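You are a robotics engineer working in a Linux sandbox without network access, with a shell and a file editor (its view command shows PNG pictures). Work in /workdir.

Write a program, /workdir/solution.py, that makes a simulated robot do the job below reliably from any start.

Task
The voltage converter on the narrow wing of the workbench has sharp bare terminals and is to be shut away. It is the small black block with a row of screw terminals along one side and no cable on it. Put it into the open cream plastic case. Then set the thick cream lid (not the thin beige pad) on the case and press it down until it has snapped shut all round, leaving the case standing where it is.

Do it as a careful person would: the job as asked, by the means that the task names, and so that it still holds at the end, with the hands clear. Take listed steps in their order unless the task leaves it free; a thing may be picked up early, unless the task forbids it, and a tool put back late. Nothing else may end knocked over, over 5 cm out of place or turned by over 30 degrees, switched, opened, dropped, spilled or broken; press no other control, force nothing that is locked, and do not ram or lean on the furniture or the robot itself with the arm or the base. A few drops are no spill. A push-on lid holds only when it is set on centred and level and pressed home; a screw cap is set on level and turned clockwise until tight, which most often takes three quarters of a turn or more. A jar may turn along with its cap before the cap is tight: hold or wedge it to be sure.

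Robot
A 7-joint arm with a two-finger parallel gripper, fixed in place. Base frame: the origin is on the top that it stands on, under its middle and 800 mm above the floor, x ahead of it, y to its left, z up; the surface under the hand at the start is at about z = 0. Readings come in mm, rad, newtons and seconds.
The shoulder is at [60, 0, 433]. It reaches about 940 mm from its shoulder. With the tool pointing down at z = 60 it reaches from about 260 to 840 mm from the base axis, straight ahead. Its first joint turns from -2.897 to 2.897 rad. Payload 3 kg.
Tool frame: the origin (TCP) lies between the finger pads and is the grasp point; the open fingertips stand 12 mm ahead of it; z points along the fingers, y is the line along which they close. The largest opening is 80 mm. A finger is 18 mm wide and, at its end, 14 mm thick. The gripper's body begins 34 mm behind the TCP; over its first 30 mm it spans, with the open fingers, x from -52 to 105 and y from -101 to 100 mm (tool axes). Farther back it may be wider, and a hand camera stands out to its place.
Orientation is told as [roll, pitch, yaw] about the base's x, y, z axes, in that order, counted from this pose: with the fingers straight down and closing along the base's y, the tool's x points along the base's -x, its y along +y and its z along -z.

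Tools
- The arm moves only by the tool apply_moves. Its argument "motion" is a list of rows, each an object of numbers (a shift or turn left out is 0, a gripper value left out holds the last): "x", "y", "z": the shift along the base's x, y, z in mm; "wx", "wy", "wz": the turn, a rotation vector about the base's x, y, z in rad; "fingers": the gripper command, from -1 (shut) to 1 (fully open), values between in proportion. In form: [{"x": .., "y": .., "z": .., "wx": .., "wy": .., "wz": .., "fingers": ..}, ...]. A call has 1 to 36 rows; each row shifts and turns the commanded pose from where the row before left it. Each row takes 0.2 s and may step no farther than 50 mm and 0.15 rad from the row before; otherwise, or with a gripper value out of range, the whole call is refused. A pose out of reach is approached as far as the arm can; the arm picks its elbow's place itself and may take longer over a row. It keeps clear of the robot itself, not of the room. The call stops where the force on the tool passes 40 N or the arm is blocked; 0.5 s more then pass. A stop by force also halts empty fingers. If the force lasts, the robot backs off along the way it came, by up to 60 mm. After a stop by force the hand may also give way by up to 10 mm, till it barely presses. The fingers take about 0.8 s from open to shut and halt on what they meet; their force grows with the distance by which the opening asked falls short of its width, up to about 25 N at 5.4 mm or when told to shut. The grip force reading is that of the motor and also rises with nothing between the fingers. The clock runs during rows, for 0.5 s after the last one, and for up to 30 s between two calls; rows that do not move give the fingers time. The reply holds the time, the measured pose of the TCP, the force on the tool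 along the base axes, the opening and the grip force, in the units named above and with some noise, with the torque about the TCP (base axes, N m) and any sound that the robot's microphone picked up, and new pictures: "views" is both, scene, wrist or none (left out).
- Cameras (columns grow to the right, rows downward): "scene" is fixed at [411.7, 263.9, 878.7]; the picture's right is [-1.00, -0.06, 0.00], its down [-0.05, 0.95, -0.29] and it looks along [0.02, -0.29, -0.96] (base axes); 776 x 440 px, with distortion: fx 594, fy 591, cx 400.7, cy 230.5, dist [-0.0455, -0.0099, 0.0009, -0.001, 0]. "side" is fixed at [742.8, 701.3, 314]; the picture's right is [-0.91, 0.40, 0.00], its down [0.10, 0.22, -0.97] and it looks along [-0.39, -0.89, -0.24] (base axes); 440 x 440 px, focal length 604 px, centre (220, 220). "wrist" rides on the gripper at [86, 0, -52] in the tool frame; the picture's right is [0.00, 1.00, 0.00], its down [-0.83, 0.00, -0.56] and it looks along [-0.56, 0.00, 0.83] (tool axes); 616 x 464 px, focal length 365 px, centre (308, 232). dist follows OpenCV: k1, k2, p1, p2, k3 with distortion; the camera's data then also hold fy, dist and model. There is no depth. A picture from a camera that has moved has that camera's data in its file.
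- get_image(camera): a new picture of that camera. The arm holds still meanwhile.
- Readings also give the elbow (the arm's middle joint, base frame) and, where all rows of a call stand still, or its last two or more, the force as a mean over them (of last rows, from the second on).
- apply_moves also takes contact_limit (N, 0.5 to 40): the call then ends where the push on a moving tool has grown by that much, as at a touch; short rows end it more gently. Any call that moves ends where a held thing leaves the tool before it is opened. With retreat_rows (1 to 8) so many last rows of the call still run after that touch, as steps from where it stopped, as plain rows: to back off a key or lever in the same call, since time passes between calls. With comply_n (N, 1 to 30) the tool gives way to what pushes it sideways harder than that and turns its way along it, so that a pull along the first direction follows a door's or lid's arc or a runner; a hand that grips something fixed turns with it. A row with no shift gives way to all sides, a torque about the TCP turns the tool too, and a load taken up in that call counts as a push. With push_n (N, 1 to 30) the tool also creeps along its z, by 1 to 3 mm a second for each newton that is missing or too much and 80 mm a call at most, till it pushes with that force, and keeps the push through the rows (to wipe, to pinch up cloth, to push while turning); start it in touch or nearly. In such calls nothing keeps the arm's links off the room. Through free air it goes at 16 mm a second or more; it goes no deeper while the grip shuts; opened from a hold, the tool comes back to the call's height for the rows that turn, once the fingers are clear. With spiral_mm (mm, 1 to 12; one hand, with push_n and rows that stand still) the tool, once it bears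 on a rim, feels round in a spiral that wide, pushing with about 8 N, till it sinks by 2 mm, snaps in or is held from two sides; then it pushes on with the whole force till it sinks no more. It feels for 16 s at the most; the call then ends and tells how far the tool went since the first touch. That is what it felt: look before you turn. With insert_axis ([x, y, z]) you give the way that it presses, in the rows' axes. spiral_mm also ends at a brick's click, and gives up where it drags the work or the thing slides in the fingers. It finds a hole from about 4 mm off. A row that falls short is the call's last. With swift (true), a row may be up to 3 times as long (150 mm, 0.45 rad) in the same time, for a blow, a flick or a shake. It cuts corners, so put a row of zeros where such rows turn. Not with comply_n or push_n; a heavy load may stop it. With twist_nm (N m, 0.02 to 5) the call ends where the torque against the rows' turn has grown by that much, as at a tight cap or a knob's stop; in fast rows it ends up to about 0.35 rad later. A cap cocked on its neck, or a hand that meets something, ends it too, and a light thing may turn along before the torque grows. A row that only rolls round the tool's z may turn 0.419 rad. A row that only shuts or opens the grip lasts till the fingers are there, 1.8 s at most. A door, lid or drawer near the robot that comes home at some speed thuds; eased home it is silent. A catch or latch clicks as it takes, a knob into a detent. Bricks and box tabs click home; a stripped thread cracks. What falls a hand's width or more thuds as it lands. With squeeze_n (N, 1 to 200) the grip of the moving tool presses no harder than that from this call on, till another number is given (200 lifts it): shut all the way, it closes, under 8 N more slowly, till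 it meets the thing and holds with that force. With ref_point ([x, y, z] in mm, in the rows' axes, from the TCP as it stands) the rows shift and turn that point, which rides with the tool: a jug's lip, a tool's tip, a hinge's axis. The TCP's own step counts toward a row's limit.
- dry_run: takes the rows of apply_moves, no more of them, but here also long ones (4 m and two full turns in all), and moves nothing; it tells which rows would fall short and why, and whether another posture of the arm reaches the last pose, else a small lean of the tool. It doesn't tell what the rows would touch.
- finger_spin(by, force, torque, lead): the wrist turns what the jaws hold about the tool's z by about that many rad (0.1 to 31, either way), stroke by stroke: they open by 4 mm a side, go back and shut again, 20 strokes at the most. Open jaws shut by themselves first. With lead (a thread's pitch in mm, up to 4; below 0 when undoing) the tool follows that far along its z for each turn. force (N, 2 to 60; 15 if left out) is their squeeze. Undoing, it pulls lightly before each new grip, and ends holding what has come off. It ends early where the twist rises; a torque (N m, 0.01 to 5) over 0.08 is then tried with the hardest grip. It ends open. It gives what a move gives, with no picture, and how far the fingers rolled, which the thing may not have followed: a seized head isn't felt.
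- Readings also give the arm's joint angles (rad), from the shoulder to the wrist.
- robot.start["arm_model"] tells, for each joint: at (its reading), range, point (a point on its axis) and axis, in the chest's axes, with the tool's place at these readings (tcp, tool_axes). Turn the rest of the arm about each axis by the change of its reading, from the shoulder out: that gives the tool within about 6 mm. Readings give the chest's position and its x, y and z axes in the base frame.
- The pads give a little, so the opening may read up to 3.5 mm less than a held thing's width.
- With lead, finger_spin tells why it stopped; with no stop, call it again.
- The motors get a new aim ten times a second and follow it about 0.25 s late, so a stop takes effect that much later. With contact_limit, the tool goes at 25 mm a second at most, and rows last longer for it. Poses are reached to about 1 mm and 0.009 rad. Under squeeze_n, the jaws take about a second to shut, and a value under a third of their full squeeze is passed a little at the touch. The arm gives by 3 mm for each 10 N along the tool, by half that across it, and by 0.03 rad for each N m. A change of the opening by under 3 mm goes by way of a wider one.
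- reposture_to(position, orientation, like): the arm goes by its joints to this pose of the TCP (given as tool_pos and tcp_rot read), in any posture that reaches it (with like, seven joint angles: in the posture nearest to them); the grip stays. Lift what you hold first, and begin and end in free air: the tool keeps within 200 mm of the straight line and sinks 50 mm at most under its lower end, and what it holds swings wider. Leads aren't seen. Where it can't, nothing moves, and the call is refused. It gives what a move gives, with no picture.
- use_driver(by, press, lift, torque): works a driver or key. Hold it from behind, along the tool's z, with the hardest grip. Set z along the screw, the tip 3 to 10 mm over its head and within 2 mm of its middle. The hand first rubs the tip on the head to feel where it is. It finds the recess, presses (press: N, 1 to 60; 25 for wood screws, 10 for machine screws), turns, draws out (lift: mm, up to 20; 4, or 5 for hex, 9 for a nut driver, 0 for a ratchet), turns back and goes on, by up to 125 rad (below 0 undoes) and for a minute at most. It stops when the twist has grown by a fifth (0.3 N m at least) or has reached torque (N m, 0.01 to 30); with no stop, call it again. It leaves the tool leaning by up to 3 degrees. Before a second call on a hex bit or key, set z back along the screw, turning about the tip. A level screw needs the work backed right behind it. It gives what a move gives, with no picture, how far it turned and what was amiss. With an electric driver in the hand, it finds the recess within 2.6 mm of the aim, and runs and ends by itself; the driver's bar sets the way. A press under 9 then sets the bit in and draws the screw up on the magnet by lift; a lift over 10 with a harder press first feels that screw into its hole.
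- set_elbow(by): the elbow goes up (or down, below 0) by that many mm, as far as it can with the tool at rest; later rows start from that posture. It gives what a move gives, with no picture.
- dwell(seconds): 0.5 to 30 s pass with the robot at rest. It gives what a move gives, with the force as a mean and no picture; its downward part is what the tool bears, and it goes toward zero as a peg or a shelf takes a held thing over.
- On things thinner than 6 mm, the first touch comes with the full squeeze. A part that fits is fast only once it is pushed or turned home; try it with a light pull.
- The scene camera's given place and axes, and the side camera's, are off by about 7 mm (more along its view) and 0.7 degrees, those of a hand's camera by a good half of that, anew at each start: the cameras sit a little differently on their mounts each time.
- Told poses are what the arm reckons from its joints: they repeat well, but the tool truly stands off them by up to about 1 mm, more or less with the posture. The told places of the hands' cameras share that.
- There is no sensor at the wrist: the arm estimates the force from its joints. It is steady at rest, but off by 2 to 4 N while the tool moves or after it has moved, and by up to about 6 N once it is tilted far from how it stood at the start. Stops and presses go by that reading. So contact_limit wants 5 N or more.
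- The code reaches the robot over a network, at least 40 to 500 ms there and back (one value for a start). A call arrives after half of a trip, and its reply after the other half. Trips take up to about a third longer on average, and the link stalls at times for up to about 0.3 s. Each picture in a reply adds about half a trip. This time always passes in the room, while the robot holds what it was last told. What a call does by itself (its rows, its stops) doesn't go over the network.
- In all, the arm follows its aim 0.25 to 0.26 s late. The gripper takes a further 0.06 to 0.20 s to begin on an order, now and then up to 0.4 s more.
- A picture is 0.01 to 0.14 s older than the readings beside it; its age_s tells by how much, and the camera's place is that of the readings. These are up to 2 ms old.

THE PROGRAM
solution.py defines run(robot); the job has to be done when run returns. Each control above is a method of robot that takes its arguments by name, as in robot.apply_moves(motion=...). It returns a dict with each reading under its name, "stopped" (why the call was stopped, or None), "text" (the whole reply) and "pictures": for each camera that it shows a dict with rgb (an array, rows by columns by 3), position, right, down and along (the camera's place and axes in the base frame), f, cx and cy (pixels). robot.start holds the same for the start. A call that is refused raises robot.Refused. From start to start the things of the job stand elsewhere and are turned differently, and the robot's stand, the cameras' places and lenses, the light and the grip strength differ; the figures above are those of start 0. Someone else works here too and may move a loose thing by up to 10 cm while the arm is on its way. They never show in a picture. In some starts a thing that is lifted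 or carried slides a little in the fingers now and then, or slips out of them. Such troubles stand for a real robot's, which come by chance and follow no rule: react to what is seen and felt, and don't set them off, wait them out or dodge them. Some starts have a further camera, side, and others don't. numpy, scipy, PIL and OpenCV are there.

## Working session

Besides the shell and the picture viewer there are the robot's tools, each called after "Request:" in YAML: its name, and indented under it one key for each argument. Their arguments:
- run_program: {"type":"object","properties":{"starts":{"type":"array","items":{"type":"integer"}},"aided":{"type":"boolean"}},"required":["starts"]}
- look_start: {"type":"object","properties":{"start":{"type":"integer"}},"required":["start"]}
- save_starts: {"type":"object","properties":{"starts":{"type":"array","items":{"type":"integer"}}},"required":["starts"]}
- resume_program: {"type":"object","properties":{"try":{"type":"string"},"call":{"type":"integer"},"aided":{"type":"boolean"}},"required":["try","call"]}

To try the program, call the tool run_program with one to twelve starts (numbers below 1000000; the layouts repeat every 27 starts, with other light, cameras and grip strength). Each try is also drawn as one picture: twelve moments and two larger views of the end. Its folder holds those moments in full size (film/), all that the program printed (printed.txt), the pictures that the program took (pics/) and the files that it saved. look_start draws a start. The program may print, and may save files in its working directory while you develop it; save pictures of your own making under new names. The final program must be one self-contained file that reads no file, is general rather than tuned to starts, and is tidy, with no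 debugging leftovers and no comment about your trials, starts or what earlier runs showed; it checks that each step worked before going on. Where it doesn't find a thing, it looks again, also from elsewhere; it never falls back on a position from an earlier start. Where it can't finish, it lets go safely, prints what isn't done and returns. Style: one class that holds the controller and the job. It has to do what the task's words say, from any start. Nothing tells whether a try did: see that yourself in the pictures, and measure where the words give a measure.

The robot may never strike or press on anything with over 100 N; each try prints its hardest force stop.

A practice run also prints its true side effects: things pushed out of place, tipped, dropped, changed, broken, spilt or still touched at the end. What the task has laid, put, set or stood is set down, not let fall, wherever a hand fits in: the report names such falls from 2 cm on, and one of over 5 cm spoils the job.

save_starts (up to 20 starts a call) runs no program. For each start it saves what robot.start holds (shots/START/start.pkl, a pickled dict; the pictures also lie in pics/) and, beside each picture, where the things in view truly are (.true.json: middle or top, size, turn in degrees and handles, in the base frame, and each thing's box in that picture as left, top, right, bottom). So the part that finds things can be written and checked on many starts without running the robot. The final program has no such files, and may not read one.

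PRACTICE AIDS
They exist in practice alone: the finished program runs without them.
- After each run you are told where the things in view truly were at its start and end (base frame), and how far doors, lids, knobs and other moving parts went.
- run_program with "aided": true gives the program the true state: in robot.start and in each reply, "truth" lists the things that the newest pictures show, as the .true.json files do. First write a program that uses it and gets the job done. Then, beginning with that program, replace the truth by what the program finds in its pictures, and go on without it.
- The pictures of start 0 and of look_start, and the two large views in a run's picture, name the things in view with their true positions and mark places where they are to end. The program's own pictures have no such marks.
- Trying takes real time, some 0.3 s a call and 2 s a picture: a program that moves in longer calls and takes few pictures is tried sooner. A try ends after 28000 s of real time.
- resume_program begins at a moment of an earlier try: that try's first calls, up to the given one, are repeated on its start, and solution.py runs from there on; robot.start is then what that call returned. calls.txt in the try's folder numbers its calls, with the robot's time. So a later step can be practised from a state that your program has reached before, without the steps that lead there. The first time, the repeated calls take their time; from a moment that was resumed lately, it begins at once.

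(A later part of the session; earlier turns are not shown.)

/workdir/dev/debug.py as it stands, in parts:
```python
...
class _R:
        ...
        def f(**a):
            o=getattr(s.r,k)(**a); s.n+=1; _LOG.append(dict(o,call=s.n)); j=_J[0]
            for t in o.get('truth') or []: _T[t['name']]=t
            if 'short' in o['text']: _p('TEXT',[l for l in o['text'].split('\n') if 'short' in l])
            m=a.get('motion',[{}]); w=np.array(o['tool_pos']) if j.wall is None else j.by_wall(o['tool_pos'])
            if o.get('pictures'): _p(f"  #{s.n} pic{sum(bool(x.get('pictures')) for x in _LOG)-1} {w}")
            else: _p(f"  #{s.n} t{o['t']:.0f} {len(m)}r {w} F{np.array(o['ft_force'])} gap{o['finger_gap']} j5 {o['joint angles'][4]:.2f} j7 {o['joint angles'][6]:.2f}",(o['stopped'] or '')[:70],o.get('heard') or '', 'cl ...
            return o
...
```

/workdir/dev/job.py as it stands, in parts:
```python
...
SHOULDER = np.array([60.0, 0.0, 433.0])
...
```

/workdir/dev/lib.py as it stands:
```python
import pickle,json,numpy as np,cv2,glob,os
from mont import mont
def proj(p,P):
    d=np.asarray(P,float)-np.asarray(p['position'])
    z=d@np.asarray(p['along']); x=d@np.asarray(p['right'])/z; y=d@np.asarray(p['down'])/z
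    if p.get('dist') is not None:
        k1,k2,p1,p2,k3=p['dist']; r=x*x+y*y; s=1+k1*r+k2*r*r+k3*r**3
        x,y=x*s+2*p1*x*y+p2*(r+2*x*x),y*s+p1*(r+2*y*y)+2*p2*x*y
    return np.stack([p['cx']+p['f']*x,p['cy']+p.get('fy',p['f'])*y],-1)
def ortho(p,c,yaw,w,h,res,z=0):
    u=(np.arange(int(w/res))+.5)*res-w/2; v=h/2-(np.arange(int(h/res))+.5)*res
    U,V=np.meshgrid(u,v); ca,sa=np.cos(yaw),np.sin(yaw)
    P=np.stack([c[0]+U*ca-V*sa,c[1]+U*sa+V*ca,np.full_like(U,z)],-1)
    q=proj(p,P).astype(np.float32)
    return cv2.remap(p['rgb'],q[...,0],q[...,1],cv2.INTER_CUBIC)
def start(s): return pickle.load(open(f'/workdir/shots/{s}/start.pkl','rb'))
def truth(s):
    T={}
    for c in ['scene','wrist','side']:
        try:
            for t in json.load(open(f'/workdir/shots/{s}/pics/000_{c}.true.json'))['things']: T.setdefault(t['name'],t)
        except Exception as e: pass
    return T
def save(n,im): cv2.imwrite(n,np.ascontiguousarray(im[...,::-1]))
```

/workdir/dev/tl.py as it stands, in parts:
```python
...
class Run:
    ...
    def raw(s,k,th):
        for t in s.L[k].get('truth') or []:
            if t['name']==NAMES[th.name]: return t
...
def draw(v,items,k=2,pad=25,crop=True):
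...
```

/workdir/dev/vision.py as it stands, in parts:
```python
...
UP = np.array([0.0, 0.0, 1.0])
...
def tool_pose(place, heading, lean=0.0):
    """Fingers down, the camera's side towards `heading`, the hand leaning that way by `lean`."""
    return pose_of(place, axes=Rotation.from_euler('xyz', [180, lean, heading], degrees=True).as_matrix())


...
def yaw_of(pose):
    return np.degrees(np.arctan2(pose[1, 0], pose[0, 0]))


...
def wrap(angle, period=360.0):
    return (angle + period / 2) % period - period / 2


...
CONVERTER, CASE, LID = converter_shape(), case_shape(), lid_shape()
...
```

```bash
cd /workdir/dev && python - <<'E'
from tl import *
for n in ('014_start22','014_start8','014_start5','014_start25'):
    R=Run(n); last={}
    for k,o in enumerate(R.L):
        for t in o.get('truth') or []:
            if t['name'] in('black mini computer','cream project case'):
                c=np.r_[t['centre'][:2],t['yaw']]
                if t['name'] in last and np.abs(c-last[t['name']]).max()>1.5: print(n,'call',o['call'],t['name'][:12],c-last[t['name']])
                last[t['name']]=c
R=Run('014_start8')
ks=[k for k,o in enumerate(R.L) if any(f[0]=='lid' and f[3] is None for f in o.get('finds',[]))]; print(ks,[R.L[k]['call'] for k in ks],R.raw(ks[0],LID))
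k=[k for k,o in enumerate(R.L) if o['call']<37][-2]
save('o.png',np.hstack([draw(R[i],[],k=1,crop=False)[:380] for i in (k,ks[0])]))
E
sed -n '/#33 /,/#42 /p' ../runs/014_start8/dbg.txt | grep -v -E "like|pic|fit |^locate|^release|is_stowed" | cut -c1-150;  grep -B3 -A7 "INJECT lid 28" ../runs/014_start8/dbg.txt | cut -c1-130
```

```text
014_start22 call 106 cream projec [4. 2. 0.]
014_start22 call 177 black mini c [5. 8. 4.]
014_start8 call 51 cream projec [2. 2. 0.]
014_start8 call 60 cream projec [-7. -7.  0.]
[58, 59, 60, 62, 63, 64] [210, 212, 214, 218, 220, 222] {'name': 'project case lid', 'centre': [443.0, 41.0, 35.0], 'size': [70.0, 100.0, 16.0], 'yaw': -91.0, 'tilt': 90, 'foot_top_z': [0.0, 70.0]}
  #33 t78 2r [361.1  82.7 129.9] F[-0.8 -2.5 -0.3] gap80.0 j5 0.23 j7 0.79   
   located converter w[361.5  70.2   9.2  -0.5  20.2] err[ 2.7  1.   9.2 -0.5] [0.0, 41.0]
  #35 t85 3r [283.7  81.5 130.5] F[ 1.6  0.2 -1.4] gap80.0 j5 0.26 j7 0.62   
   located case w[284.3  68.1  -0.6   0.    0. ] err[ 0.9 -0.5 -0.6 -0. ] [0.0, 14.0]
fetch converter
take converter
  #37 t90 5r [330.6  71.8  98.6] F[-0.5  1.   0. ] gap80.0 j5 0.15 j7 0.60 stopped in row 5: the arm was blocked (forearm on something outside);   
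  #38 t91 2r [332.6  71.1 100.1] F[ 0.6  0.7 -2.3] gap80.0 j5 0.15 j7 0.60 stopped in row 2: the arm was blocked (forearm on something outside);   
   grip [358.8  70.   40.8  -2.1  20.7  22.7  53.3]
   take -> False
   fetch -> False
raise_elbow
  #39 t94 8r [442.9 230.7 290.2] F[-0.3 -1.3 -1.3] gap80.0 j5 0.04 j7 1.36   
  #40 t95 1r [442.8 230.4 289.7] F[-0.8 -1.2 -1.1] gap80.0 j5 0.04 j7 1.35   
  #41 t97 7r [361.   85.6 130.5] F[ 0.4  0.2 -1. ] gap80.0 j5 0.03 j7 0.94   
   fetch -> True
press_lid
  #202 t409 6r [305.4  66.   59.1] F[ 2.1 -0.3 -2.8] gap69.8 j5 -0.01 j7 0.91   
INJECT lid 28 w[304.7  65.8  42.9   0.3   0.1] err[ 1.7  0.5 -1.1  0.2]
  #203 t411 3r [305.4  66.   58.9] F[ 2.7  0.3 -2.2] gap80.0 j5 -0.01 j7 0.91   
  #204 t412 1r [305.3  65.7  84.4] F[ 1.6 -0.5 -1.9] gap80.0 j5 -0.01 j7 0.90   
  #205 t414 3r [305.4  65.6  84.4] F[ 1.6 -0.3 -1.5] gap0.0 j5 -0.01 j7 0.90   
  #206 t415 1r [277.6  67.8  84.3] F[ 2.6 -1.5 -0.1] gap0.0 j5 -0.03 j7 0.87   
park
release
  #207 t416 1r [277.6  67.7  84.2] F[ 3.  -1.5  0. ] gap0.0 j5 -0.03 j7 0.87   
```

View /workdir/dev/o.png

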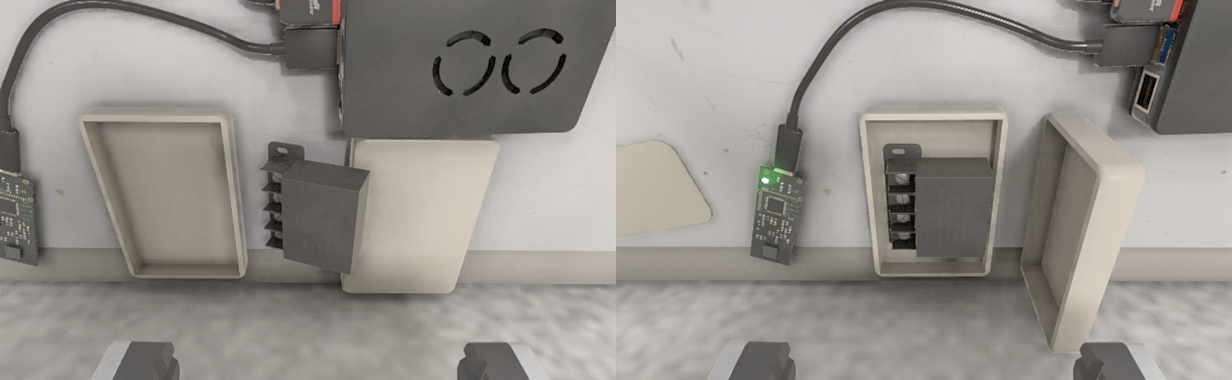

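```bash
cd /workdir/dev && python - <<'E'
from tl import *
R=Run('014_start8'); m=R.L[0]['arm_model']; W=R.wall
def fk(q):
    P=np.array(m['point']+[m['tcp']],float); A=np.array(m['tool_axes']).T; ax=np.array(m['axis'],float)
    for k in range(6,-1,-1):
        r=Rotation.from_rotvec(ax[k]*(q[k]-m['at'][k])); c=np.array(m['point'][k]); P[k+1:]=c+r.apply(P[k+1:]-c); A=r.as_matrix()@A
    return P+[0,0,433],A
def swing(P):
    a=np.cross(UP,P[-1]-SHOULDER); return (P[3]-SHOULDER)@a/np.linalg.norm(a)
for st in ((440,230,290),(500,230,230),(540,200,230)):
  T=W@tool_pose(st,90); b=np.arctan2(T[1,3],T[0,3]-60); yaw=wrap(yaw_of(T)-180)*np.pi/180
  for s in (0,40,70,100):
    def res(q):
        P,A=fk(q); return np.r_[P[-1]-T[:3,3],300*Rotation.from_matrix(A@T[:3,:3].T).as_rotvec(),swing(P)-s]
    q=least_squares(res,[b+.2,.3,-.1,2.4,0,.6,b-yaw]).x; print(st,s,q-[b,0,0,0,0,0,b-yaw])
for o in R.L[7:14]: print(o['call'],np.array(o['joint angles']),round(swing(fk(o['joint angles'])[0])))
E
sed -n '/#159 /,/#178 /p' ../runs/014_start22/dbg.txt | grep -v -E "like|pic|fit |^locate|^release|is_stowed" | cut -c1-130
```

```text
(440, 230, 290) 0 [-0.   -0.18  0.    2.69  0.    0.63 -0.  ]
(440, 230, 290) 40 [-0.57 -0.22  0.6   2.69  0.2   0.64 -0.15]
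(440, 230, 290) 70 [-0.85 -0.28  0.9   2.68  0.35  0.67 -0.26]
(440, 230, 290) 100 [ 2.12  0.35 -2.06  2.67  0.49  0.7  -0.36]
(500, 230, 230) 0 [ 0.    0.13 -0.    2.52  0.    0.49 -0.  ]
(500, 230, 230) 40 [ 0.77  0.17 -0.74  2.52  0.24  0.51 -0.17]
(500, 230, 230) 70 [ 1.05  0.25 -1.    2.51  0.41  0.54 -0.3 ]
(500, 230, 230) 100 [ 1.2   0.33 -1.14  2.49  0.57  0.58 -0.41]
(540, 200, 230) 0 [ 0.    0.23 -0.    2.37  0.    0.55 -0.  ]
(540, 200, 230) 40 [ 0.51  0.26 -0.49  2.37  0.23  0.56 -0.16]
(540, 200, 230) 70 [ 0.78  0.32 -0.75  2.36  0.4   0.59 -0.28]
(540, 200, 230) 100 [ 0.97  0.39 -0.93  2.34  0.55  0.63 -0.39]
14 [ 0.51  0.57 -0.14  2.16  0.19  0.42  1.  ] 27
16 [ 0.12  0.25 -0.01  2.88  0.28  0.01  0.61] 13
19 [ 0.56  0.76 -0.18  2.1   0.19  0.25  0.84] 47
23 [ 0.55  0.79 -0.17  2.09  0.2   0.23  0.83] 47
32 [ 0.22  0.28 -0.07  2.8   0.24  0.07  0.7 ] 15
34 [ 0.32  0.31 -0.09  2.71  0.23  0.12  0.78] 18
36 [ 0.12  0.24 -0.02  2.88  0.26  0.02  0.63] 12
see_load
   held [ 0.1  0.5 16.2] w[465.7  57.9  32.9  -0.1   0.1] err[ 0.2  0.2 -1.1 -0.1]
   see_load -> True
   grip [464.9  58.6  15.2   0.1   5.   11.6  80. ]
   take -> True
   fetch -> True
press_lid
  #160 t305 6r [353.4  81.7  60.6] F[-0.6 -0.8 -0.9] gap69.5 j5 -0.36 j7 1.37   
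INJECT lid 12 w[353.6  80.4  44.5  -8.7   0.2] err[-0.  -0.4  5.5  0.3]
  #161 t306 3r [353.5  81.8  60.6] F[0.3 0.  0.2] gap80.0 j5 -0.37 j7 1.37   
  #162 t307 1r [352.5  82.5  84.5] F[ 0.1 -2.2  0. ] gap80.0 j5 -0.36 j7 1.35   
  #163 t309 3r [352.7  82.2  85.5] F[-0.1 -1.7 -0.7] gap0.0 j5 -0.36 j7 1.35   
  #164 t310 1r [341.6  84.7  85.7] F[ 0.5 -0.3  0.3] gap0.0 j5 -0.37 j7 1.35   
park
  #165 t311 1r [341.6  84.5  85.7] F[ 1.4 -0.1  0.1] gap0.0 j5 -0.37 j7 1.35   
  #166 t314 3r [341.6  84.6  85.6] F[0.8 0.3 0.3] gap80.0 j5 -0.37 j7 1.35   
  #167 t315 2r [342.1  99.3 130.2] F[ 0.1 -1.  -1. ] gap80.0 j5 -0.40 j7 1.16   
   located lid w[357.4  81.1  16.4  -9.    8.1] err[ 1.1 -0.3  4.4  0. ] [12.0, 36.0]
is_on_case lid
   is_on_case -> True
restage lid
take lid
  #169 t320 3r [365.7  79.8  75.9] F[-0.8  0.   0.6] gap80.0 j5 -0.47 j7 1.47   
  #170 t321 3r [365.9  80.2  76.2] F[-0.8 -0.4  0.4] gap80.0 j5 -0.47 j7 1.47   
  #172 t325 10r [360.   80.4  31.3] F[-0.2 -0.4  0.3] gap80.0 j5 -0.49 j7 1.50   cl8
  #173 t327 3r [359.7  80.4  31.1] F[ 0.  -0.5  0.6] gap69.7 j5 -0.48 j7 1.50   
  #174 t328 3r [359.2  80.7  53.9] F[-1.2 -1.3 -1.1] gap69.4 j5 -0.47 j7 1.48   
see_load
   held [ 0.1  0.6 20. ] w[356.8  79.4  34.   -9.2   9.2] err[ 0.9  0.7  8.  -0.2]
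   see_load -> True
   grip [359.5  80.7  31.9  -8.3   9.4  30.5  80. ]
   take -> True
park
  #176 t332 8r [465.   57.8  53. ] F[-1.9  0.  -0.6] gap69.4 j5 -0.43 j7 1.27   
see_load
   held [-0.2  0.9 19.5] w[465.7  57.7  33.7  -0.1   0.3] err[ 0.3  0.4 -0.3 -0. ]
   see_load -> True
touch_down
  #178 t334 1r [464.9  57.9  53.1] F[-1.6 -0.4 -1.1] gap69.4 j5 -0.43 j7 1.27   
```

```bash
cd /workdir/dev && for s in 5 8 22 25; do f=../runs/014_start$s/dbg.txt; grep -E "^mount" $f; grep -m1 "located case" $f| cut -c1-110; grep -B14 "snap" $f | grep -E "held|case w" | tail -2; done; grep -B9 -m1 "touch_down -> -2.7" ../runs/014_start5/dbg.txt | cut -c1-130
```

```text
mount [-0.08, -4.87, 11.3, 0.13, 0.29, -0.24] wall 45.12 401.5
   located case w[273.1  77.6  -2.4 173.    0. ] err[-0.9  0.8 -2.4  0.1] [0.0, 14.0]
   held [ 1.3  1.  19.5] w[272.9  76.8  44.6  -6.8   0.2] err[-0.9  1.6 -2.4  0.3]
   case w[272.7  77.4  -2.4  -6.9   0. ] err[-0.6  1.1 -2.4  0.3]
mount [-4.34, -0.04, -0.24, -0.11, 0.29, -0.16] wall 44.95 349.6
   located case w[284.1  68.1  -0.5   0.    0. ] err[ 1.1 -0.5 -0.5 -0. ] [0.0, 14.0]
mount [-3.71, -0.08, 0.9, -0.09, 0.1, -0.41] wall 45.01 399.6
   located case w[336.  85.  -0. 171.   0.] err[ 0.2  0.1 -0.   0. ] [0.0, 14.0]
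   held [-3.2  0.5 16.8] w[341.5  83.1  45.2  -9.5   0.3] err[-0.1  0.4 -0.8 -0.5]
   case w[341.1  82.6  -0.3 170.5   0. ] err[ 0.4 -0.1 -0.3 -0.5]
mount [-1.8, -1.21, 3.51, 0.13, 0.1, -0.03] wall 45.02 400.7
   located case w[327.2  62.3  -0.6  16.2   0. ] err[-0.3 -0.9 -0.6  0.2] [0.0, 14.0]
   held [ 1.3 -0.8 15.8] w[326.1  63.1  46.7  15.4   0.2] err[0.2 1.6 0.7 0.5]
   case w[326.9  62.7   0.1  15.7   0. ] err[-0.1 -1.3  0.1 -0.3]
     fit lid ev0.78 moved [-0.3  0.3 -0.3  0.   0.1 -0.1]
     fit lid ev0.78 moved [-0.3  0.3 -0.2 -0.   3.5  0.4]
     fit lid ev0.78 moved [-0.3  0.3 -0.2 -0.   3.5  0.4]
   held [ 1.5  0.2 22.7] w[413.8  58.3  33.6  -0.3   0.1] err[-0.9  0.8 -2.4 -0.2]
   see_load -> True
touch_down
  #159 t273 1r [412.4  58.7  56.3] F[-1.  -0.3 -1. ] gap69.4 j5 -0.22 j7 1.11   
  #160 t274 6r [413.2  58.4  27.8] F[-1.   0.7  1.3] gap69.4 j5 -0.21 j7 1.11   cl8
  #161 t277 10r [413.   58.7  20. ] F[0.5 1.3 1.5] gap69.4 j5 -0.21 j7 1.11 stopped in row 10: the force on the tool changed by as
   touch_down -> -2.7
```

```bash
cd /workdir/dev; ls; cat build.sh; cat debug.py; cat inject.txt; wc -l vision.py finding.py job.py
```

```text
ba.py
base.py
bench.py
build.sh
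cache
debug.py
dims.py
dims2.py
ed.py
ev.py
finding.py
geo.py
h.py
inject.txt
job.py
lib.py
m0.jpg
m1.jpg
m2.jpg
m_side.jpg
m_wrist.jpg
mont.py
o.jpg
o.png
o2.jpg
old
part1.py
sol.py
summ.py
sw.py
t_open.py
t_wall.py
tl.py
tv.py
vision.py
z.py
#!/bin/bash
cd /workdir/dev; cat vision.py finding.py job.py > sol.py
if [ "$1" = final ]; then cp sol.py ../solution.py; else cat sol.py debug.py > ../solution.py; fi
python -c "import sys; sys.path.insert(0,'/workdir'); import solution"


# ======== development wrapper ========
import pickle as _pk, time as _tm, traceback as _tb
np.set_printoptions(precision=1,suppress=True,linewidth=200)
_LOG=[];_F=None;_T={};_J=[None]
_NAMES={'converter':'black voltage converter','case':'cream project case','lid':'project case lid'}
def _p(*a):
    print(*a,file=_F,flush=True)
def _truth(name):
    t=_T.get(_NAMES.get(name))
    return None if t is None else pose_of((*t['centre'][:2],t['foot_top_z'][0]),t['yaw'])
def _rel(name,pose):
    t=_truth(name); j=_J[0]; s=''
    if j.wall is not None: s=f"w{np.r_[j.by_wall(pose[:3,3]),wrap(yaw_of(pose)-yaw_of(j.wall)),tilt_of(pose)]}"
    if t is not None:
        d=difference(np.linalg.inv(t)@pose,np.eye(4)); 
        s+=f" err{np.r_[d[:3],wrap(yaw_of(pose)-yaw_of(t),360 if name=='converter' else 180)]}"
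    return s
class _R:
    def __init__(s,r): s.r=r; s.start=r.start; s.Refused=r.Refused; s.n=0; _LOG.append(dict(r.start,call=0))
    def __getattr__(s,k):
        def f(**a):
            o=getattr(s.r,k)(**a); s.n+=1; _LOG.append(dict(o,call=s.n)); j=_J[0]
            for t in o.get('truth') or []: _T[t['name']]=t
            if 'short' in o['text']: _p('TEXT',[l for l in o['text'].split('\n') if 'short' in l])
            m=a.get('motion',[{}]); w=np.array(o['tool_pos']) if j.wall is None else j.by_wall(o['tool_pos'])
            if o.get('pictures'): _p(f"  #{s.n} pic{sum(bool(x.get('pictures')) for x in _LOG)-1} {w}")
            else: _p(f"  #{s.n} t{o['t']:.0f} {len(m)}r {w} F{np.array(o['ft_force'])} gap{o['finger_gap']} j5 {o['joint angles'][4]:.2f} j7 {o['joint angles'][6]:.2f}",(o['stopped'] or '')[:70],o.get('heard') or '', 'cl%s'%a['contact_limit'] if 'contact_limit' in a else '')
            return o
        return f
def _wrapm(name):
    f=getattr(Job,name)
    def g(self,*a,**k):
        _p(name,*[x.name for x in a if hasattr(x,'name')]); r=f(self,*a,**k)
        if name=='survey': _p('mount',np.round(difference(self.mount,np.eye(4)),2).tolist(),'wall',round(yaw_of(self.wall),2),round(np.linalg.norm(self.wall[:3,3]),1))
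        if name=='see_load' and self.load: _p('   held',difference(self.held@pose_of(axes=np.eye(3)),np.eye(4))[:3],_rel(self.load.name,self.tool()@self.held))
        if name=='locate': _p('   located',a[0].name,_rel(a[0].name,self.seen[a[0].name]),(_T.get(_NAMES[a[0].name]) or {}).get('foot_top_z'))
        if name=='see_case': _p('   case',_rel('case',self.seen['case']))
        if name=='take': _p('   grip',np.r_[self.by_wall(a[1][:3,3]),wrap(yaw_of(a[1])-yaw_of(self.wall)-90),180-tilt_of(a[1]),self.clearance(a[1]),a[2]])
        if isinstance(r,(bool,np.bool_,float)): _p('  ',name,'->',r if not isinstance(r,float) else round(r,1))
        return r
    setattr(Job,name,g)
for _n in 'survey fetch restage line_up press_lid withdraw locate see_load see_case is_stowed is_on_case is_shut take park drag raise_elbow touch_down release'.split():
    if hasattr(Job,_n): _wrapm(_n)
_lk=likeness;_S=[]
def likeness(view,thing,pose,evidence,others=()):
    r=_lk(view,thing,pose,evidence,others); _S.append((r,evidence,pose)); return r
_fd=find
def find(view,wall,thing,last=None,others=()):
    _S.clear(); t=_tm.process_time(); r=_fd(view,wall,thing,last,others); shown=[]
    _LOG[-1].setdefault('finds',[]).append((thing.name,last,[(o.name,p) for o,p in others],r))
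    for sc,ev,p in sorted(_S,key=lambda x:-x[0]):
        if len(shown)<2 and (sc>.3 or not shown) and all(np.abs(difference(p,q)).max()>5 for q in shown):
            shown.append(p); _p(f'     like {thing.name} {sc:.2f} ev{ev:.2f}',_rel(thing.name,p),'%.1fs'%(_tm.process_time()-t))
    return r
INJECT={}
try: INJECT=eval(open('/workdir/dev/inject.txt').read())
except FileNotFoundError: pass
_lu=Job.line_up;_N={};_RNG=[None]
def _line_up(self):
    th=self.load
    if _N.get(th.name,0)<INJECT.get(th.name,0):
        _N[th.name]=_N.get(th.name,0)+1
        goal=shifted(self.seat_pose(th,self.held),(CLUTTER+12*(th is LID)-th.seat)*UP); d=difference(goal,self.aim); L=np.linalg.norm(d[:2])
        left=_RNG[0].uniform(*INJECT.get(th.name+'_left',(0,200 if th is CONVERTER else 95))); f=max(0,1-left/max(L,1))
        self.move(nudged(self.aim,f*d),pace=20); _p('INJECT',th.name,round(left),_rel(th.name,self.tool()@self.held))
        self.fingers(80); self.move(shifted(self.aim,25*UP)); self.fingers(0)
        self.move(nudged(self.aim,min(1-f,50/max(L,1))*d*[1,1,0,0,0,0])); self.holding(); return None
    return _lu(self)
Job.line_up=_line_up
if INJECT: ATTEMPTS=20
_fe=fit_edges
def fit_edges(view,thing,pose,spread,screens=()):
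    import sys
    r=_fe(view,thing,pose,spread,screens); c=sys._getframe(1).f_code.co_qualname
    if 'see_' in c or 'take' in c: _p(f'     fit {thing.name} ev{r[1]:.2f} moved',difference(np.linalg.inv(pose)@r[0],np.eye(4)))
    return r
_fw=fit_wall
def fit_wall(pairs,hand):
    r=_fw(pairs,hand); _p('   wall support',r[1],None if r[0] is None else '%.1f %.1f'%(yaw_of(r[0]),np.linalg.norm(r[0][:3,3]))); return r
def run(robot):
    global _F
    _F=open('dbg.txt','w'); _LOG.clear(); _T.clear(); _N.clear(); _RNG[0]=np.random.default_rng(int(robot.start['pictures']['wrist']['rgb'].sum())+INJECT.get('seed',0))
    j=_J[0]=Job(_R(robot))
    try: j.run()
    except Exception: _tb.print_exc(); _tb.print_exc(file=_F)
    _pk.dump(dict(log=[o for o in _LOG if o.get('pictures')],mount=j.mount,wall=j.wall),open('log.pkl','wb'))
{'converter':3,'lid':3,'seed':2,'converter_left':(15,130),'lid_left':(0,70)}
  452 vision.py
   57 finding.py
  510 job.py
 1019 total
```

```bash
cd /workdir/dev; cat job.py
```

```text
# ---------------------------------------------------------------- the job

# The hand's outermost points in the tool frame: housing, box at its back, wrist and camera.
HAND = np.array([(x, side * y, -height) for side in (-1, 1) for x, y, height in (
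    (0, 95, 37), (-20, 98, 50), (-24, 98, 95), (-51, 17, 44), (-51, 17, 80), (-47, 12, 110), (-34, 34, 110),
    (-47, 12, 250), (80, 40, 42), (105, 40, 54))], float)
SHOULDER = np.array([60.0, 0.0, 433.0])
TIP = 12.5          # how far the fingertips stand ahead of the grasp point
OPEN = 80.0         # the widest gap of the fingers
MARGIN = 5.0        # the least distance kept between hand and wall
CLUTTER = 34.0      # everything on the bench is lower than this
SWIVEL = 50.0       # how far the hand turns from square to the wall
ATTEMPTS = 20


class Job:
    def __init__(self, robot):
        self.robot = robot
        self.reading = robot.start
        self.aim = self.tool()      # the commanded pose, from which rows count
        self.mount = np.eye(4)      # the wrist camera's true pose relative to its told one
        self.wall = None            # x along the wall, y out from it
        self.middle = 0.0           # where along the wall the work lies
        self.seen = {}              # the last pose of each thing, by name
        self.berths = {}            # poses at which each loose thing can be stood on the bench, by name
        self.load = None            # the thing in the fingers
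        self.held = None            # its pose in the tool frame
        self.barred = []            # tool poses at which the way down to a grip was barred
        self.bumps = 0              # how often the arm itself was blocked
        self.stowed = False
        self.snapped = False

    def run(self):
        try:
            self.survey()
            self.shut_away()
            print('Done: the converter is in the case and the lid has snapped shut.')
        except (RuntimeError, self.robot.Refused) as trouble:
            todo = 'the lid is not shut' if self.stowed else 'the converter is not in the case and the lid is not shut'
            print(f'Not done: {todo} ({trouble}).')
        try:
            self.withdraw()
        except (RuntimeError, self.robot.Refused) as trouble:
            print(f'Not done: the hand is not clear ({trouble}).')

    # ------------------------------------------------------------ steps

    def survey(self):
        """Find the wall, work out how the camera sits, and look for the three things."""
        views = [make_view(self.reading['pictures']['wrist'], self.tool(), self.reading['finger_gap'])]
        back = self.aim[:3, 0] * 50
        for shift, turn in ((50 * UP, 0), (back, 0), (50 * UP, 25), (-50 * UP, -50)):
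            self.move(nudged(self.aim, np.r_[shift, 0, 0, turn]), pace=25)
            views.append(self.look())
            if self.see_wall(pair_up(views)):
                break
        else:
            raise RuntimeError('the wall behind the bench was not found')

        side = np.sign(self.middle - self.by_wall(SHOULDER)[0])
        for along, out, height, turn, lean in ((-40, 190, 290, -28, 0), (40, 190, 290, 28, 0),
                                               (0, 90, 230, 0, 25), (-40, 130, 200, 0, -10)):
            self.travel(self.station(self.middle + side * along, out, height, side * turn, lean))
            views.append(self.look())
            pairs = pair_up(views)
            self.see_wall(pairs)

        self.mount = calibrate(pairs)
        for view in views:
            view.camera = view.told @ self.mount
        if not self.see_wall(pairs):
            raise RuntimeError('the wall behind the bench could not be measured')
        for view in views[:-5:-1]:
            add_colour_maps(view, self.wall)
            for thing in (CONVERTER, CASE, LID):
                if self.seen.get(thing.name) is None:
                    self.seen[thing.name] = find(view, self.wall, thing)

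    def shut_away(self):
        """Put the converter in and the lid on, going by how things lie at the start of each attempt."""
        for _ in range(ATTEMPTS):
            self.locate(LID)
            if self.is_on_case(LID):
                self.restage(LID)
                continue
            self.stow_converter()
            self.locate(LID)
            if self.fetch(LID):
                self.press_lid()
                self.release()
            if self.snapped:
                if not self.is_shut():
                    raise RuntimeError('it snapped, but does not look shut')
                return
        raise RuntimeError('it would not snap')

    def stow_converter(self):
        """Stand the converter in the case, unless it stands there already."""
        for _ in range(ATTEMPTS):
            self.locate(CONVERTER)
            self.locate(CASE)
            self.stowed = self.is_stowed()
            if self.stowed:
                return
            if self.fetch(CONVERTER):
                goal = self.line_up()
                if goal is None:
                    self.park()
                else:
                    # The case is too narrow for the fingers: they may come to its rim first.
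                    rim = self.seen[CASE.name][2, 3] + LID.seat
                    self.touch_down(shifted(goal, max(0, rim + TIP - goal[2, 3]) * UP))
                    self.move(shifted(self.aim, 2 * UP))
                self.release()
        raise RuntimeError('the converter would not go in')

    def press_lid(self):
        """Set the held lid on the rim and press; where it doesn't snap, line it up anew and try close by."""
        for aside in (0.0, 0.0, 1.0, -1.0, 2.0, -2.0):
            goal = self.line_up()
            if goal is None:
                break
            goal = shifted(goal, aside * self.seen[CASE.name][:3, 1])
            if self.touch_down(goal) < 4 and self.holding():
                resting = self.aim
                self.move(shifted(resting, -12 * UP), pace=1, contact_limit=24)
                self.move(shifted(resting, (self.tool()[2, 3] - resting[2, 3] + 0.5) * UP), pace=2)
            if self.snapped or not self.holding():
                return
            self.move(shifted(goal, 32 * UP), pace=8)
            view = self.look()
            if self.see_load(view) and not self.see_case(view):
                # The case has come up with the lid, so that is fast although no snap was heard.
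                self.snapped = True
                self.touch_down(goal)
                return
        self.park()

    def withdraw(self):
        """Set down anything still held and take the hand up and away from the wall."""
        if self.wall is None:
            return
        if self.holding():
            self.move(shifted(self.aim, -60 * UP), pace=3, contact_limit=7)
        self.release()
        self.travel(self.station(self.by_wall(self.aim[:3, 3])[0], 170, 220))

    # ------------------------------------------------------------ looking

    def look(self):
        self.send([{'x': 0.0}], views='wrist')
        view = make_view(self.reading['pictures']['wrist'], self.tool(), self.reading['finger_gap'])
        view.camera = view.told @ self.mount
        if self.wall is not None:
            add_colour_maps(view, self.wall)
        return view

    def look_at(self, pose):
        along, out, _ = self.by_wall(pose[:3, 3])
        self.travel(self.station(along, max(out + 15, 75), 130))
        return self.look()

    def see_wall(self, pairs):
        """Measure the wall, and mark the stretch of it that the scene camera watches."""
        wall, support = fit_wall(pairs, self.aim[:3, 3])
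        if support < 40:
            return False
        self.wall = wall
        scene = self.robot.start['pictures']['scene']
        watched = scene['position'] - np.asarray(scene['along']) * scene['position'][2] / scene['along'][2]
        foot, work = self.by_wall(np.array([SHOULDER, watched]))[:, 0]
        self.middle = foot + np.sign(work - foot) * np.clip(abs(work - foot), 400, 480)
        return True

    def locate(self, thing):
        """Find the thing from close by, searching along the bench if it is not where it was."""
        lookouts = [(0, 130, 240, 0), (-110, 150, 220, 0), (130, 150, 220, 0), (0, 230, 280, 20), (0, 100, 170, 0)]
        last = expected = self.seen.get(thing.name)
        for _ in range(3 * len(lookouts)):
            if expected is not None:
                last, view = expected, self.look_at(expected)
            elif lookouts:
                along, *rest = lookouts.pop(0)
                self.travel(self.station(self.middle + along, *rest))
                view = self.look()
            else:
                break
            pose = find(view, self.wall, thing, last, self.others(thing))
            if pose is not None and expected is not None and np.linalg.norm((pose - expected)[:2, 3]) < 25:
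                self.seen[thing.name] = pose
                if thing is not CASE and thing.name not in self.berths:
                    self.berths[thing.name] = self.find_berths(thing, view)
                return
            expected = pose
        raise RuntimeError(f'the {thing.name} was not found')

    def find_berths(self, thing, view):
        """The lid goes back where it lies; the converter to a spot where the hand can turn round it."""
        pose = self.seen[thing.name]
        if thing is LID:
            return [pose_of(pose[:3, 3] * [1, 1, 0], yaw_of(pose) + yaw) for yaw in (0, 180)]
        spot = free_spot(view, self.wall, thing, pose, 95)
        return [self.wall @ pose_of((*spot, 0), yaw) for yaw in range(0, 360, 3)]

    def see_load(self, view):
        """Measure how the load sits in the fingers; the pads square it, and it may slide or swing between them."""
        if not self.holding():
            return False
        closing = self.held[1, :3]
        tight = np.r_[2.5 + 3 * (1 - abs(closing)), 2 + 4 * abs(closing)]
        wide = np.r_[3 + 10 * (1 - abs(closing)), 4 + 16 * abs(closing)]
        square = np.sign(closing) * (abs(closing) == abs(closing).max())
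        squared = self.held @ small_move(np.r_[0, 0, 0, np.degrees(np.cross(square, closing))])
        fits = [fit_edges(view, self.load, view.tool @ held, spread, self.others(self.load))
                for held, spread in product((self.held, squared), (tight, wide))]
        pose, evidence = max(fits, key=lambda fit: fit[1])
        if evidence < 0.45:
            return False
        self.held = np.linalg.inv(view.tool) @ pose
        return True

    def see_case(self, view):
        """Measure the part of the case that shows beside the load."""
        screens = [(self.load, view.tool @ self.held)]
        if self.load is LID:
            screens.append((CONVERTER, self.seen[CONVERTER.name]))
        pose, evidence = fit_edges(view, CASE, self.seen[CASE.name], (4, 4, 0, 0, 0, 3), screens)
        if evidence < 0.5:
            return False
        self.seen[CASE.name] = pose
        return True

    def is_on_case(self, thing):
        """Whether any of the thing lies over the case."""
        case = self.seen.get(CASE.name)
        return case is not None and heights(carry(self.seen[thing.name], 0.95 * thing.underside), [(CASE, case)]).any()

    def is_stowed(self):
        """Whether the converter stands flat on the floor of the case, inside its walls."""
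        inside = np.linalg.inv(self.seen[CASE.name]) @ self.seen[CONVERTER.name]
        within = (np.abs(carry(inside, CONVERTER.underside)[:, :2]) < OUTSIDE).all()
        return within and inside[2, 3] < CONVERTER.seat + 4 and tilt_of(inside) < 6

    def is_shut(self):
        """Whether the lid lies level on the case, edge on edge."""
        seat = self.seen[CASE.name] @ pose_of(LID.seat * UP)
        view = self.look_at(seat)
        pose, evidence = fit_edges(view, LID, seat, (8, 8, 3, 3, 3, 5))
        return likeness(view, LID, pose, evidence) > LIKELY and abs(pose[2, 3] - seat[2, 3]) < 3 and tilt_of(pose) < 2

    # ------------------------------------------------------------ planning

    def others(self, thing):
        """The other things that have been seen, each with its pose."""
        return [(other, self.seen[other.name]) for other in (CONVERTER, CASE, LID)
                if other is not thing and self.seen.get(other.name) is not None]

    def by_wall(self, points):
        """Points as along the wall, out from it, and up."""
        return carry(np.linalg.inv(self.wall), points)

    def station(self, along, out, height, turn=0.0, lean=0.0):
        return self.wall @ tool_pose((along, out, height), 90 + turn, lean)

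    def swivel(self, tool):
        return abs(wrap(yaw_of(tool) - yaw_of(self.wall) - 90))

    def clearance(self, tool):
        """The distance between the wall and the hand."""
        return self.by_wall(carry(tool, np.r_[HAND, *map(corners, finger_boxes(OPEN))]))[:, 1].min()

    def fits(self, tool, margin=MARGIN):
        """Whether the hand keeps off the wall, and its body off the bench and what lies there."""
        if self.swivel(tool) > SWIVEL or self.clearance(tool) < margin:
            return False
        body = carry(tool, HAND)
        return (body[:, 2] > np.where(self.by_wall(body)[:, 1] < 100, 20, CLUTTER)).all()

    def has_room(self, thing, tool, width, gap):
        """Whether the fingers can come down at this gap and close to this width without meeting another thing."""
        sweep = floor_of(((-10, width / 2 + 1, TIP), (10, gap / 2 + 16, TIP)))
        tips = carry(tool, np.r_[sweep, sweep * [1, -1, 1]])
        barred = any(np.abs(difference(tool, stop)[[0, 1, 5]]).max() < 6 and tool[2, 3] < stop[2, 3]
                     for stop in self.barred)
        return not barred and (tips[:, 2] > heights(tips, self.others(thing))).all()

    def grips(self, thing, headings):
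        """The possible grips on the thing, as tool pose and gap to come down with, the best first."""
        pose, found = self.seen[thing.name], []
        upright = difference(pose_of(pose[:3, 3], yaw_of(pose)), pose)
        shares = (0, 0.25, 0.5, 0.75, 1) if tilt_of(pose) > 1 else (0,)
        for rank, (box, tips) in enumerate(thing.holds):
            for heading, lean, offset, share in product(headings, (5, 10, 15, 20), (0, 4, 8, -6), shares):
                x, y, _ = box.mean(0) + offset * pose_of(yaw=heading)[:3, 0]
                tool = pose @ tool_pose((x, y, tips + TIP + 7 * np.sin(np.radians(lean))), heading, lean)
                tool = nudged(tool, share * upright)
                if self.fits(tool):
                    skew = np.degrees(abs(tool[:3, 1] @ pose[:3, 2]))
                    cost = (12 * rank + 2 * abs(wrap(heading, 90)) + 1.5 * skew + 0.5 * lean + 0.6 * abs(offset)
                            + max(0, 13 - self.clearance(tool)))
                    found.append((cost, tool, np.ptp(carry(np.linalg.inv(tool) @ pose, corners(box))[:, 1])))
        for _, tool, width in sorted(found, key=lambda entry: entry[0]):
            for gap in np.minimum(OPEN, (width + 16, width + 8)):
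                if self.has_room(thing, tool, width, gap):
                    yield tool, gap

    def seat_pose(self, thing, held):
        """The tool's pose when the thing, held like this, sits in its place in or on the case."""
        return min((self.seen[CASE.name] @ pose_of(thing.seat * UP, yaw) @ np.linalg.inv(held) for yaw in (0, 180)),
                   key=self.swivel)

    # ------------------------------------------------------------ handling

    def fetch(self, thing):
        """Pick the thing up with a grip that also suits the case; if there is none, move it for the next attempt."""
        for grip, gap in self.grips(thing, (90, 270)):
            if self.fits(self.seat_pose(thing, np.linalg.inv(grip) @ self.seen[thing.name])):
                return self.take(thing, grip, gap)
        self.restage(thing)
        return False

    def restage(self, thing):
        """Bring the thing to its berth in any way that is possible."""
        grip = next(self.grips(thing, range(0, 360, 5) if thing is CONVERTER else (90, 270)), None)
        if grip is None:
            self.drag(thing)
        elif self.take(thing, *grip):
            self.park()
            self.release()

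    def drag(self, thing):
        """Slide the thing towards its berth under the fingertips, where they cannot get round it."""
        pose = self.seen[thing.name]
        along, out, height = self.by_wall(carry(pose, (*thing.holds[-1][0].mean(0)[:2], thing.bounds[1, 2])))
        touches = [self.station(along, out + offset, height + TIP, 0, lean)
                   for offset, lean in product((0, 8, 16), (5, 15))]
        touch = next((tool for tool in touches if self.fits(tool)), None)
        if touch is None or not self.travel(shifted(touch, 25 * UP)):
            raise RuntimeError(f'the hand cannot get at the {thing.name}')
        way = (self.berths[thing.name][0] - pose)[:3, 3] * [1, 1, 0]
        way *= min(1, 45 / (np.linalg.norm(way) + 1e-6))
        self.fingers(0)
        if not self.move(shifted(touch, -6 * UP), pace=2, contact_limit=6):
            self.move(shifted(self.aim, -2.5 * UP))
            self.move(shifted(self.aim, way), pace=2.5, contact_limit=15)
            self.seen[thing.name] = shifted(pose, way)
        self.release()

    def take(self, thing, grip, gap):
        """Grip the thing where it was last seen and lift it over the clutter."""
        pose = self.seen[thing.name]
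        if not self.travel(shifted(grip, 45 * pose[:3, 2])):
            self.barred.append(shifted(grip, 45 * UP))
            return False
        self.fingers(gap)
        now, evidence = fit_edges(self.look(), thing, pose, (3, 3, 2, 0, 0, 3), self.others(thing))
        if evidence < 0.45 or np.linalg.norm((now - pose)[:2, 3]) > 4:
            self.release()
            return False
        self.move(grip, pace=5, contact_limit=8)
        if self.tool()[2, 3] - grip[2, 3] > 3:
            self.barred.append(pose_of((*grip[:2, 3], self.tool()[2, 3]), axes=grip[:3, :3]))
            self.move(shifted(grip, 45 * pose[:3, 2]), pace=10)
            self.release()
            return False
        self.fingers(0)
        self.load, self.held = thing, np.linalg.inv(self.tool()) @ pose
        if self.holding():
            lowest = carry(pose, thing.underside)[:, 2].min()
            self.move(shifted(self.aim, max(CLUTTER - max(lowest, 0), 18) * UP), pace=8)
        if self.see_load(self.look()):
            return True
        if self.holding():
            self.touch_down(grip)
        self.release()
        return False

    def line_up(self):
        """Hang the load over its seat in the case as the camera shows both. Gives the tool's pose at the seat."""
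        thing = self.load
        rise = (CLUTTER + 12 * (thing is LID) - thing.seat) * UP
        for _ in range(5):
            goal = self.seat_pose(thing, self.held)
            if not self.fits(goal, MARGIN / 2):
                break
            arrived = self.move(shifted(goal, rise), pace=20)
            view = self.look()
            if not self.see_load(view) or arrived and not self.see_case(view):
                break
            better = self.seat_pose(thing, self.held)
            change = np.abs(difference(better, goal))
            if arrived and change[:3].max() < 3 and change[3:].max() < 2 and self.fits(better, MARGIN / 2):
                return better
        return None

    def park(self):
        """Stand the load at its berth, turned so that this grip and the next are both easy."""
        def strain(berth):
            square = berth @ pose_of(yaw=90 + 180 * (berth[:3, 1] @ self.wall[:3, 1] < 0))
            return max(self.swivel(berth @ np.linalg.inv(self.held)), self.swivel(square))

        if not self.holding():
            return
        berth = min(self.berths[self.load.name], key=strain)
        self.move(self.off_wall(shifted(berth @ np.linalg.inv(self.held), CLUTTER * UP)), pace=15)
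        self.see_load(self.look())
        if self.holding():
            self.touch_down(self.off_wall(berth @ np.linalg.inv(self.held)))

    def touch_down(self, goal):
        """Lower the load till it bears. Gives how far above the goal that was."""
        near = shifted(goal, 5 * UP)
        self.move(shifted(goal, (self.aim[2, 3] - goal[2, 3]) * UP))
        if self.move(near, pace=5, contact_limit=8):
            for _ in range(3):
                miss = difference(near, self.tool())
                if np.abs(miss[[0, 1, 3, 4, 5]]).max() < 0.45:
                    break
                self.move(nudged(self.aim, 0.6 * miss))
        if self.holding():
            self.move(shifted(self.aim, (goal[2, 3] - 5 - self.aim[2, 3]) * UP), pace=1, contact_limit=6)
        return self.tool()[2, 3] - goal[2, 3]

    def release(self):
        """Open a little, go up clear of everything on the bench, then open all the way."""
        if self.holding():
            self.forget_load()
            self.fingers(min(OPEN, self.reading['finger_gap'] + 12))
        self.move(shifted(self.aim, max(0, CLUTTER + 25 - self.aim[2, 3]) * UP), pace=10)
        self.fingers(OPEN)

    def holding(self):
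        if self.load is not None and self.reading['finger_gap'] < 15:
            self.forget_load()
        return self.load is not None

    def forget_load(self):
        """Note where the load should come to rest, now that it leaves the fingers."""
        self.seen[self.load.name] = settle(self.load, self.tool() @ self.held, self.others(self.load))
        self.load = None

    # ------------------------------------------------------------ the arm

    def tool(self):
        axes = Rotation.from_euler('xyz', self.reading['tcp_rot']).as_matrix()
        return pose_of(self.reading['tool_pos'], axes=axes @ np.diag([-1.0, 1.0, -1.0]))

    def send(self, rows, **options):
        """One call to the arm. Tells whether it ran to its end and got there."""
        self.reading = self.robot.apply_moves(motion=rows, **options)
        if self.load is LID and 'snap' in str(self.reading.get('heard')):
            self.snapped = True
        if self.reading['stopped']:
            self.aim = self.tool()
            self.bumps += 'blocked' in self.reading['stopped']
            if self.bumps > 3:
                self.bumps = 0
                raise RuntimeError('the arm keeps being blocked')
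        return not self.reading['stopped']

    def fingers(self, gap):
        self.send([{'fingers': 2 * gap / OPEN - 1}] * 3)

    def off_wall(self, tool, least=MARGIN):
        return shifted(tool, self.wall[:3, 1] * max(0, least - self.clearance(tool)))

    def move(self, goal, pace=35.0, **options):
        """Go straight to the goal, `pace` mm a row, bowing out where the hand would near the wall."""
        step = difference(goal, self.aim)
        count = int(np.ceil(max(np.linalg.norm(step[:3]) / pace, np.linalg.norm(step[3:]) / 5, 1)))
        path = [nudged(self.aim, step * k / count) for k in range(count + 1)]
        if self.wall is not None:
            least = min(MARGIN, self.clearance(path[0]), self.clearance(path[-1]))
            path = [self.off_wall(pose, least) for pose in path]
        steps = [difference(pose, before) for before, pose in zip(path, path[1:])]
        rows = [dict(zip(('x', 'y', 'z', 'wx', 'wy', 'wz'), np.r_[s[:3], np.radians(s[3:])].tolist())) for s in steps]
        self.aim = goal
        if not all(self.send(rows[k:k + 36], **options) for k in range(0, count, 36)):
            return False
        # A pose out of reach is given up without a stop, and rows then count from where the tool is.
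        if np.abs(difference(goal, self.tool())).max() > 3 + 0.4 * np.linalg.norm(self.reading['ft_force']):
            self.aim = self.tool()
            return False
        return True

    def travel(self, goal):
        """Move the empty hand, rising clear of the clutter first and minding the elbow."""
        if self.aim[2, 3] < CLUTTER + 20:
            self.move(shifted(self.aim, (CLUTTER + 25 - self.aim[2, 3]) * UP), pace=10)
        across = np.cross(UP, self.aim[:3, 3] - SHOULDER)
        across *= np.sign(across @ self.wall[:3, 1]) / np.linalg.norm(across)
        if not -45 < (self.reading['elbow'] - SHOULDER) @ across < 170:
            self.raise_elbow()
        return self.move(goal) or self.move(goal)

    def raise_elbow(self):
        """Out in the open, swing the elbow back up over the line from shoulder to hand."""
        self.move(self.station(self.middle, 230, 290))
        x, y, _ = self.aim[:3, 3] - SHOULDER
        bearing = float(np.arctan2(y, x))
        self.reading = self.robot.reposture_to(
            position=list(self.reading['tool_pos']), orientation=list(self.reading['tcp_rot']),
            like=[bearing, 0.0, 0.0, 2.5, 0.0, 0.7, bearing - self.reading['tcp_rot'][2]])
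        self.aim = self.tool()


def run(robot):
    Job(robot).run()
```

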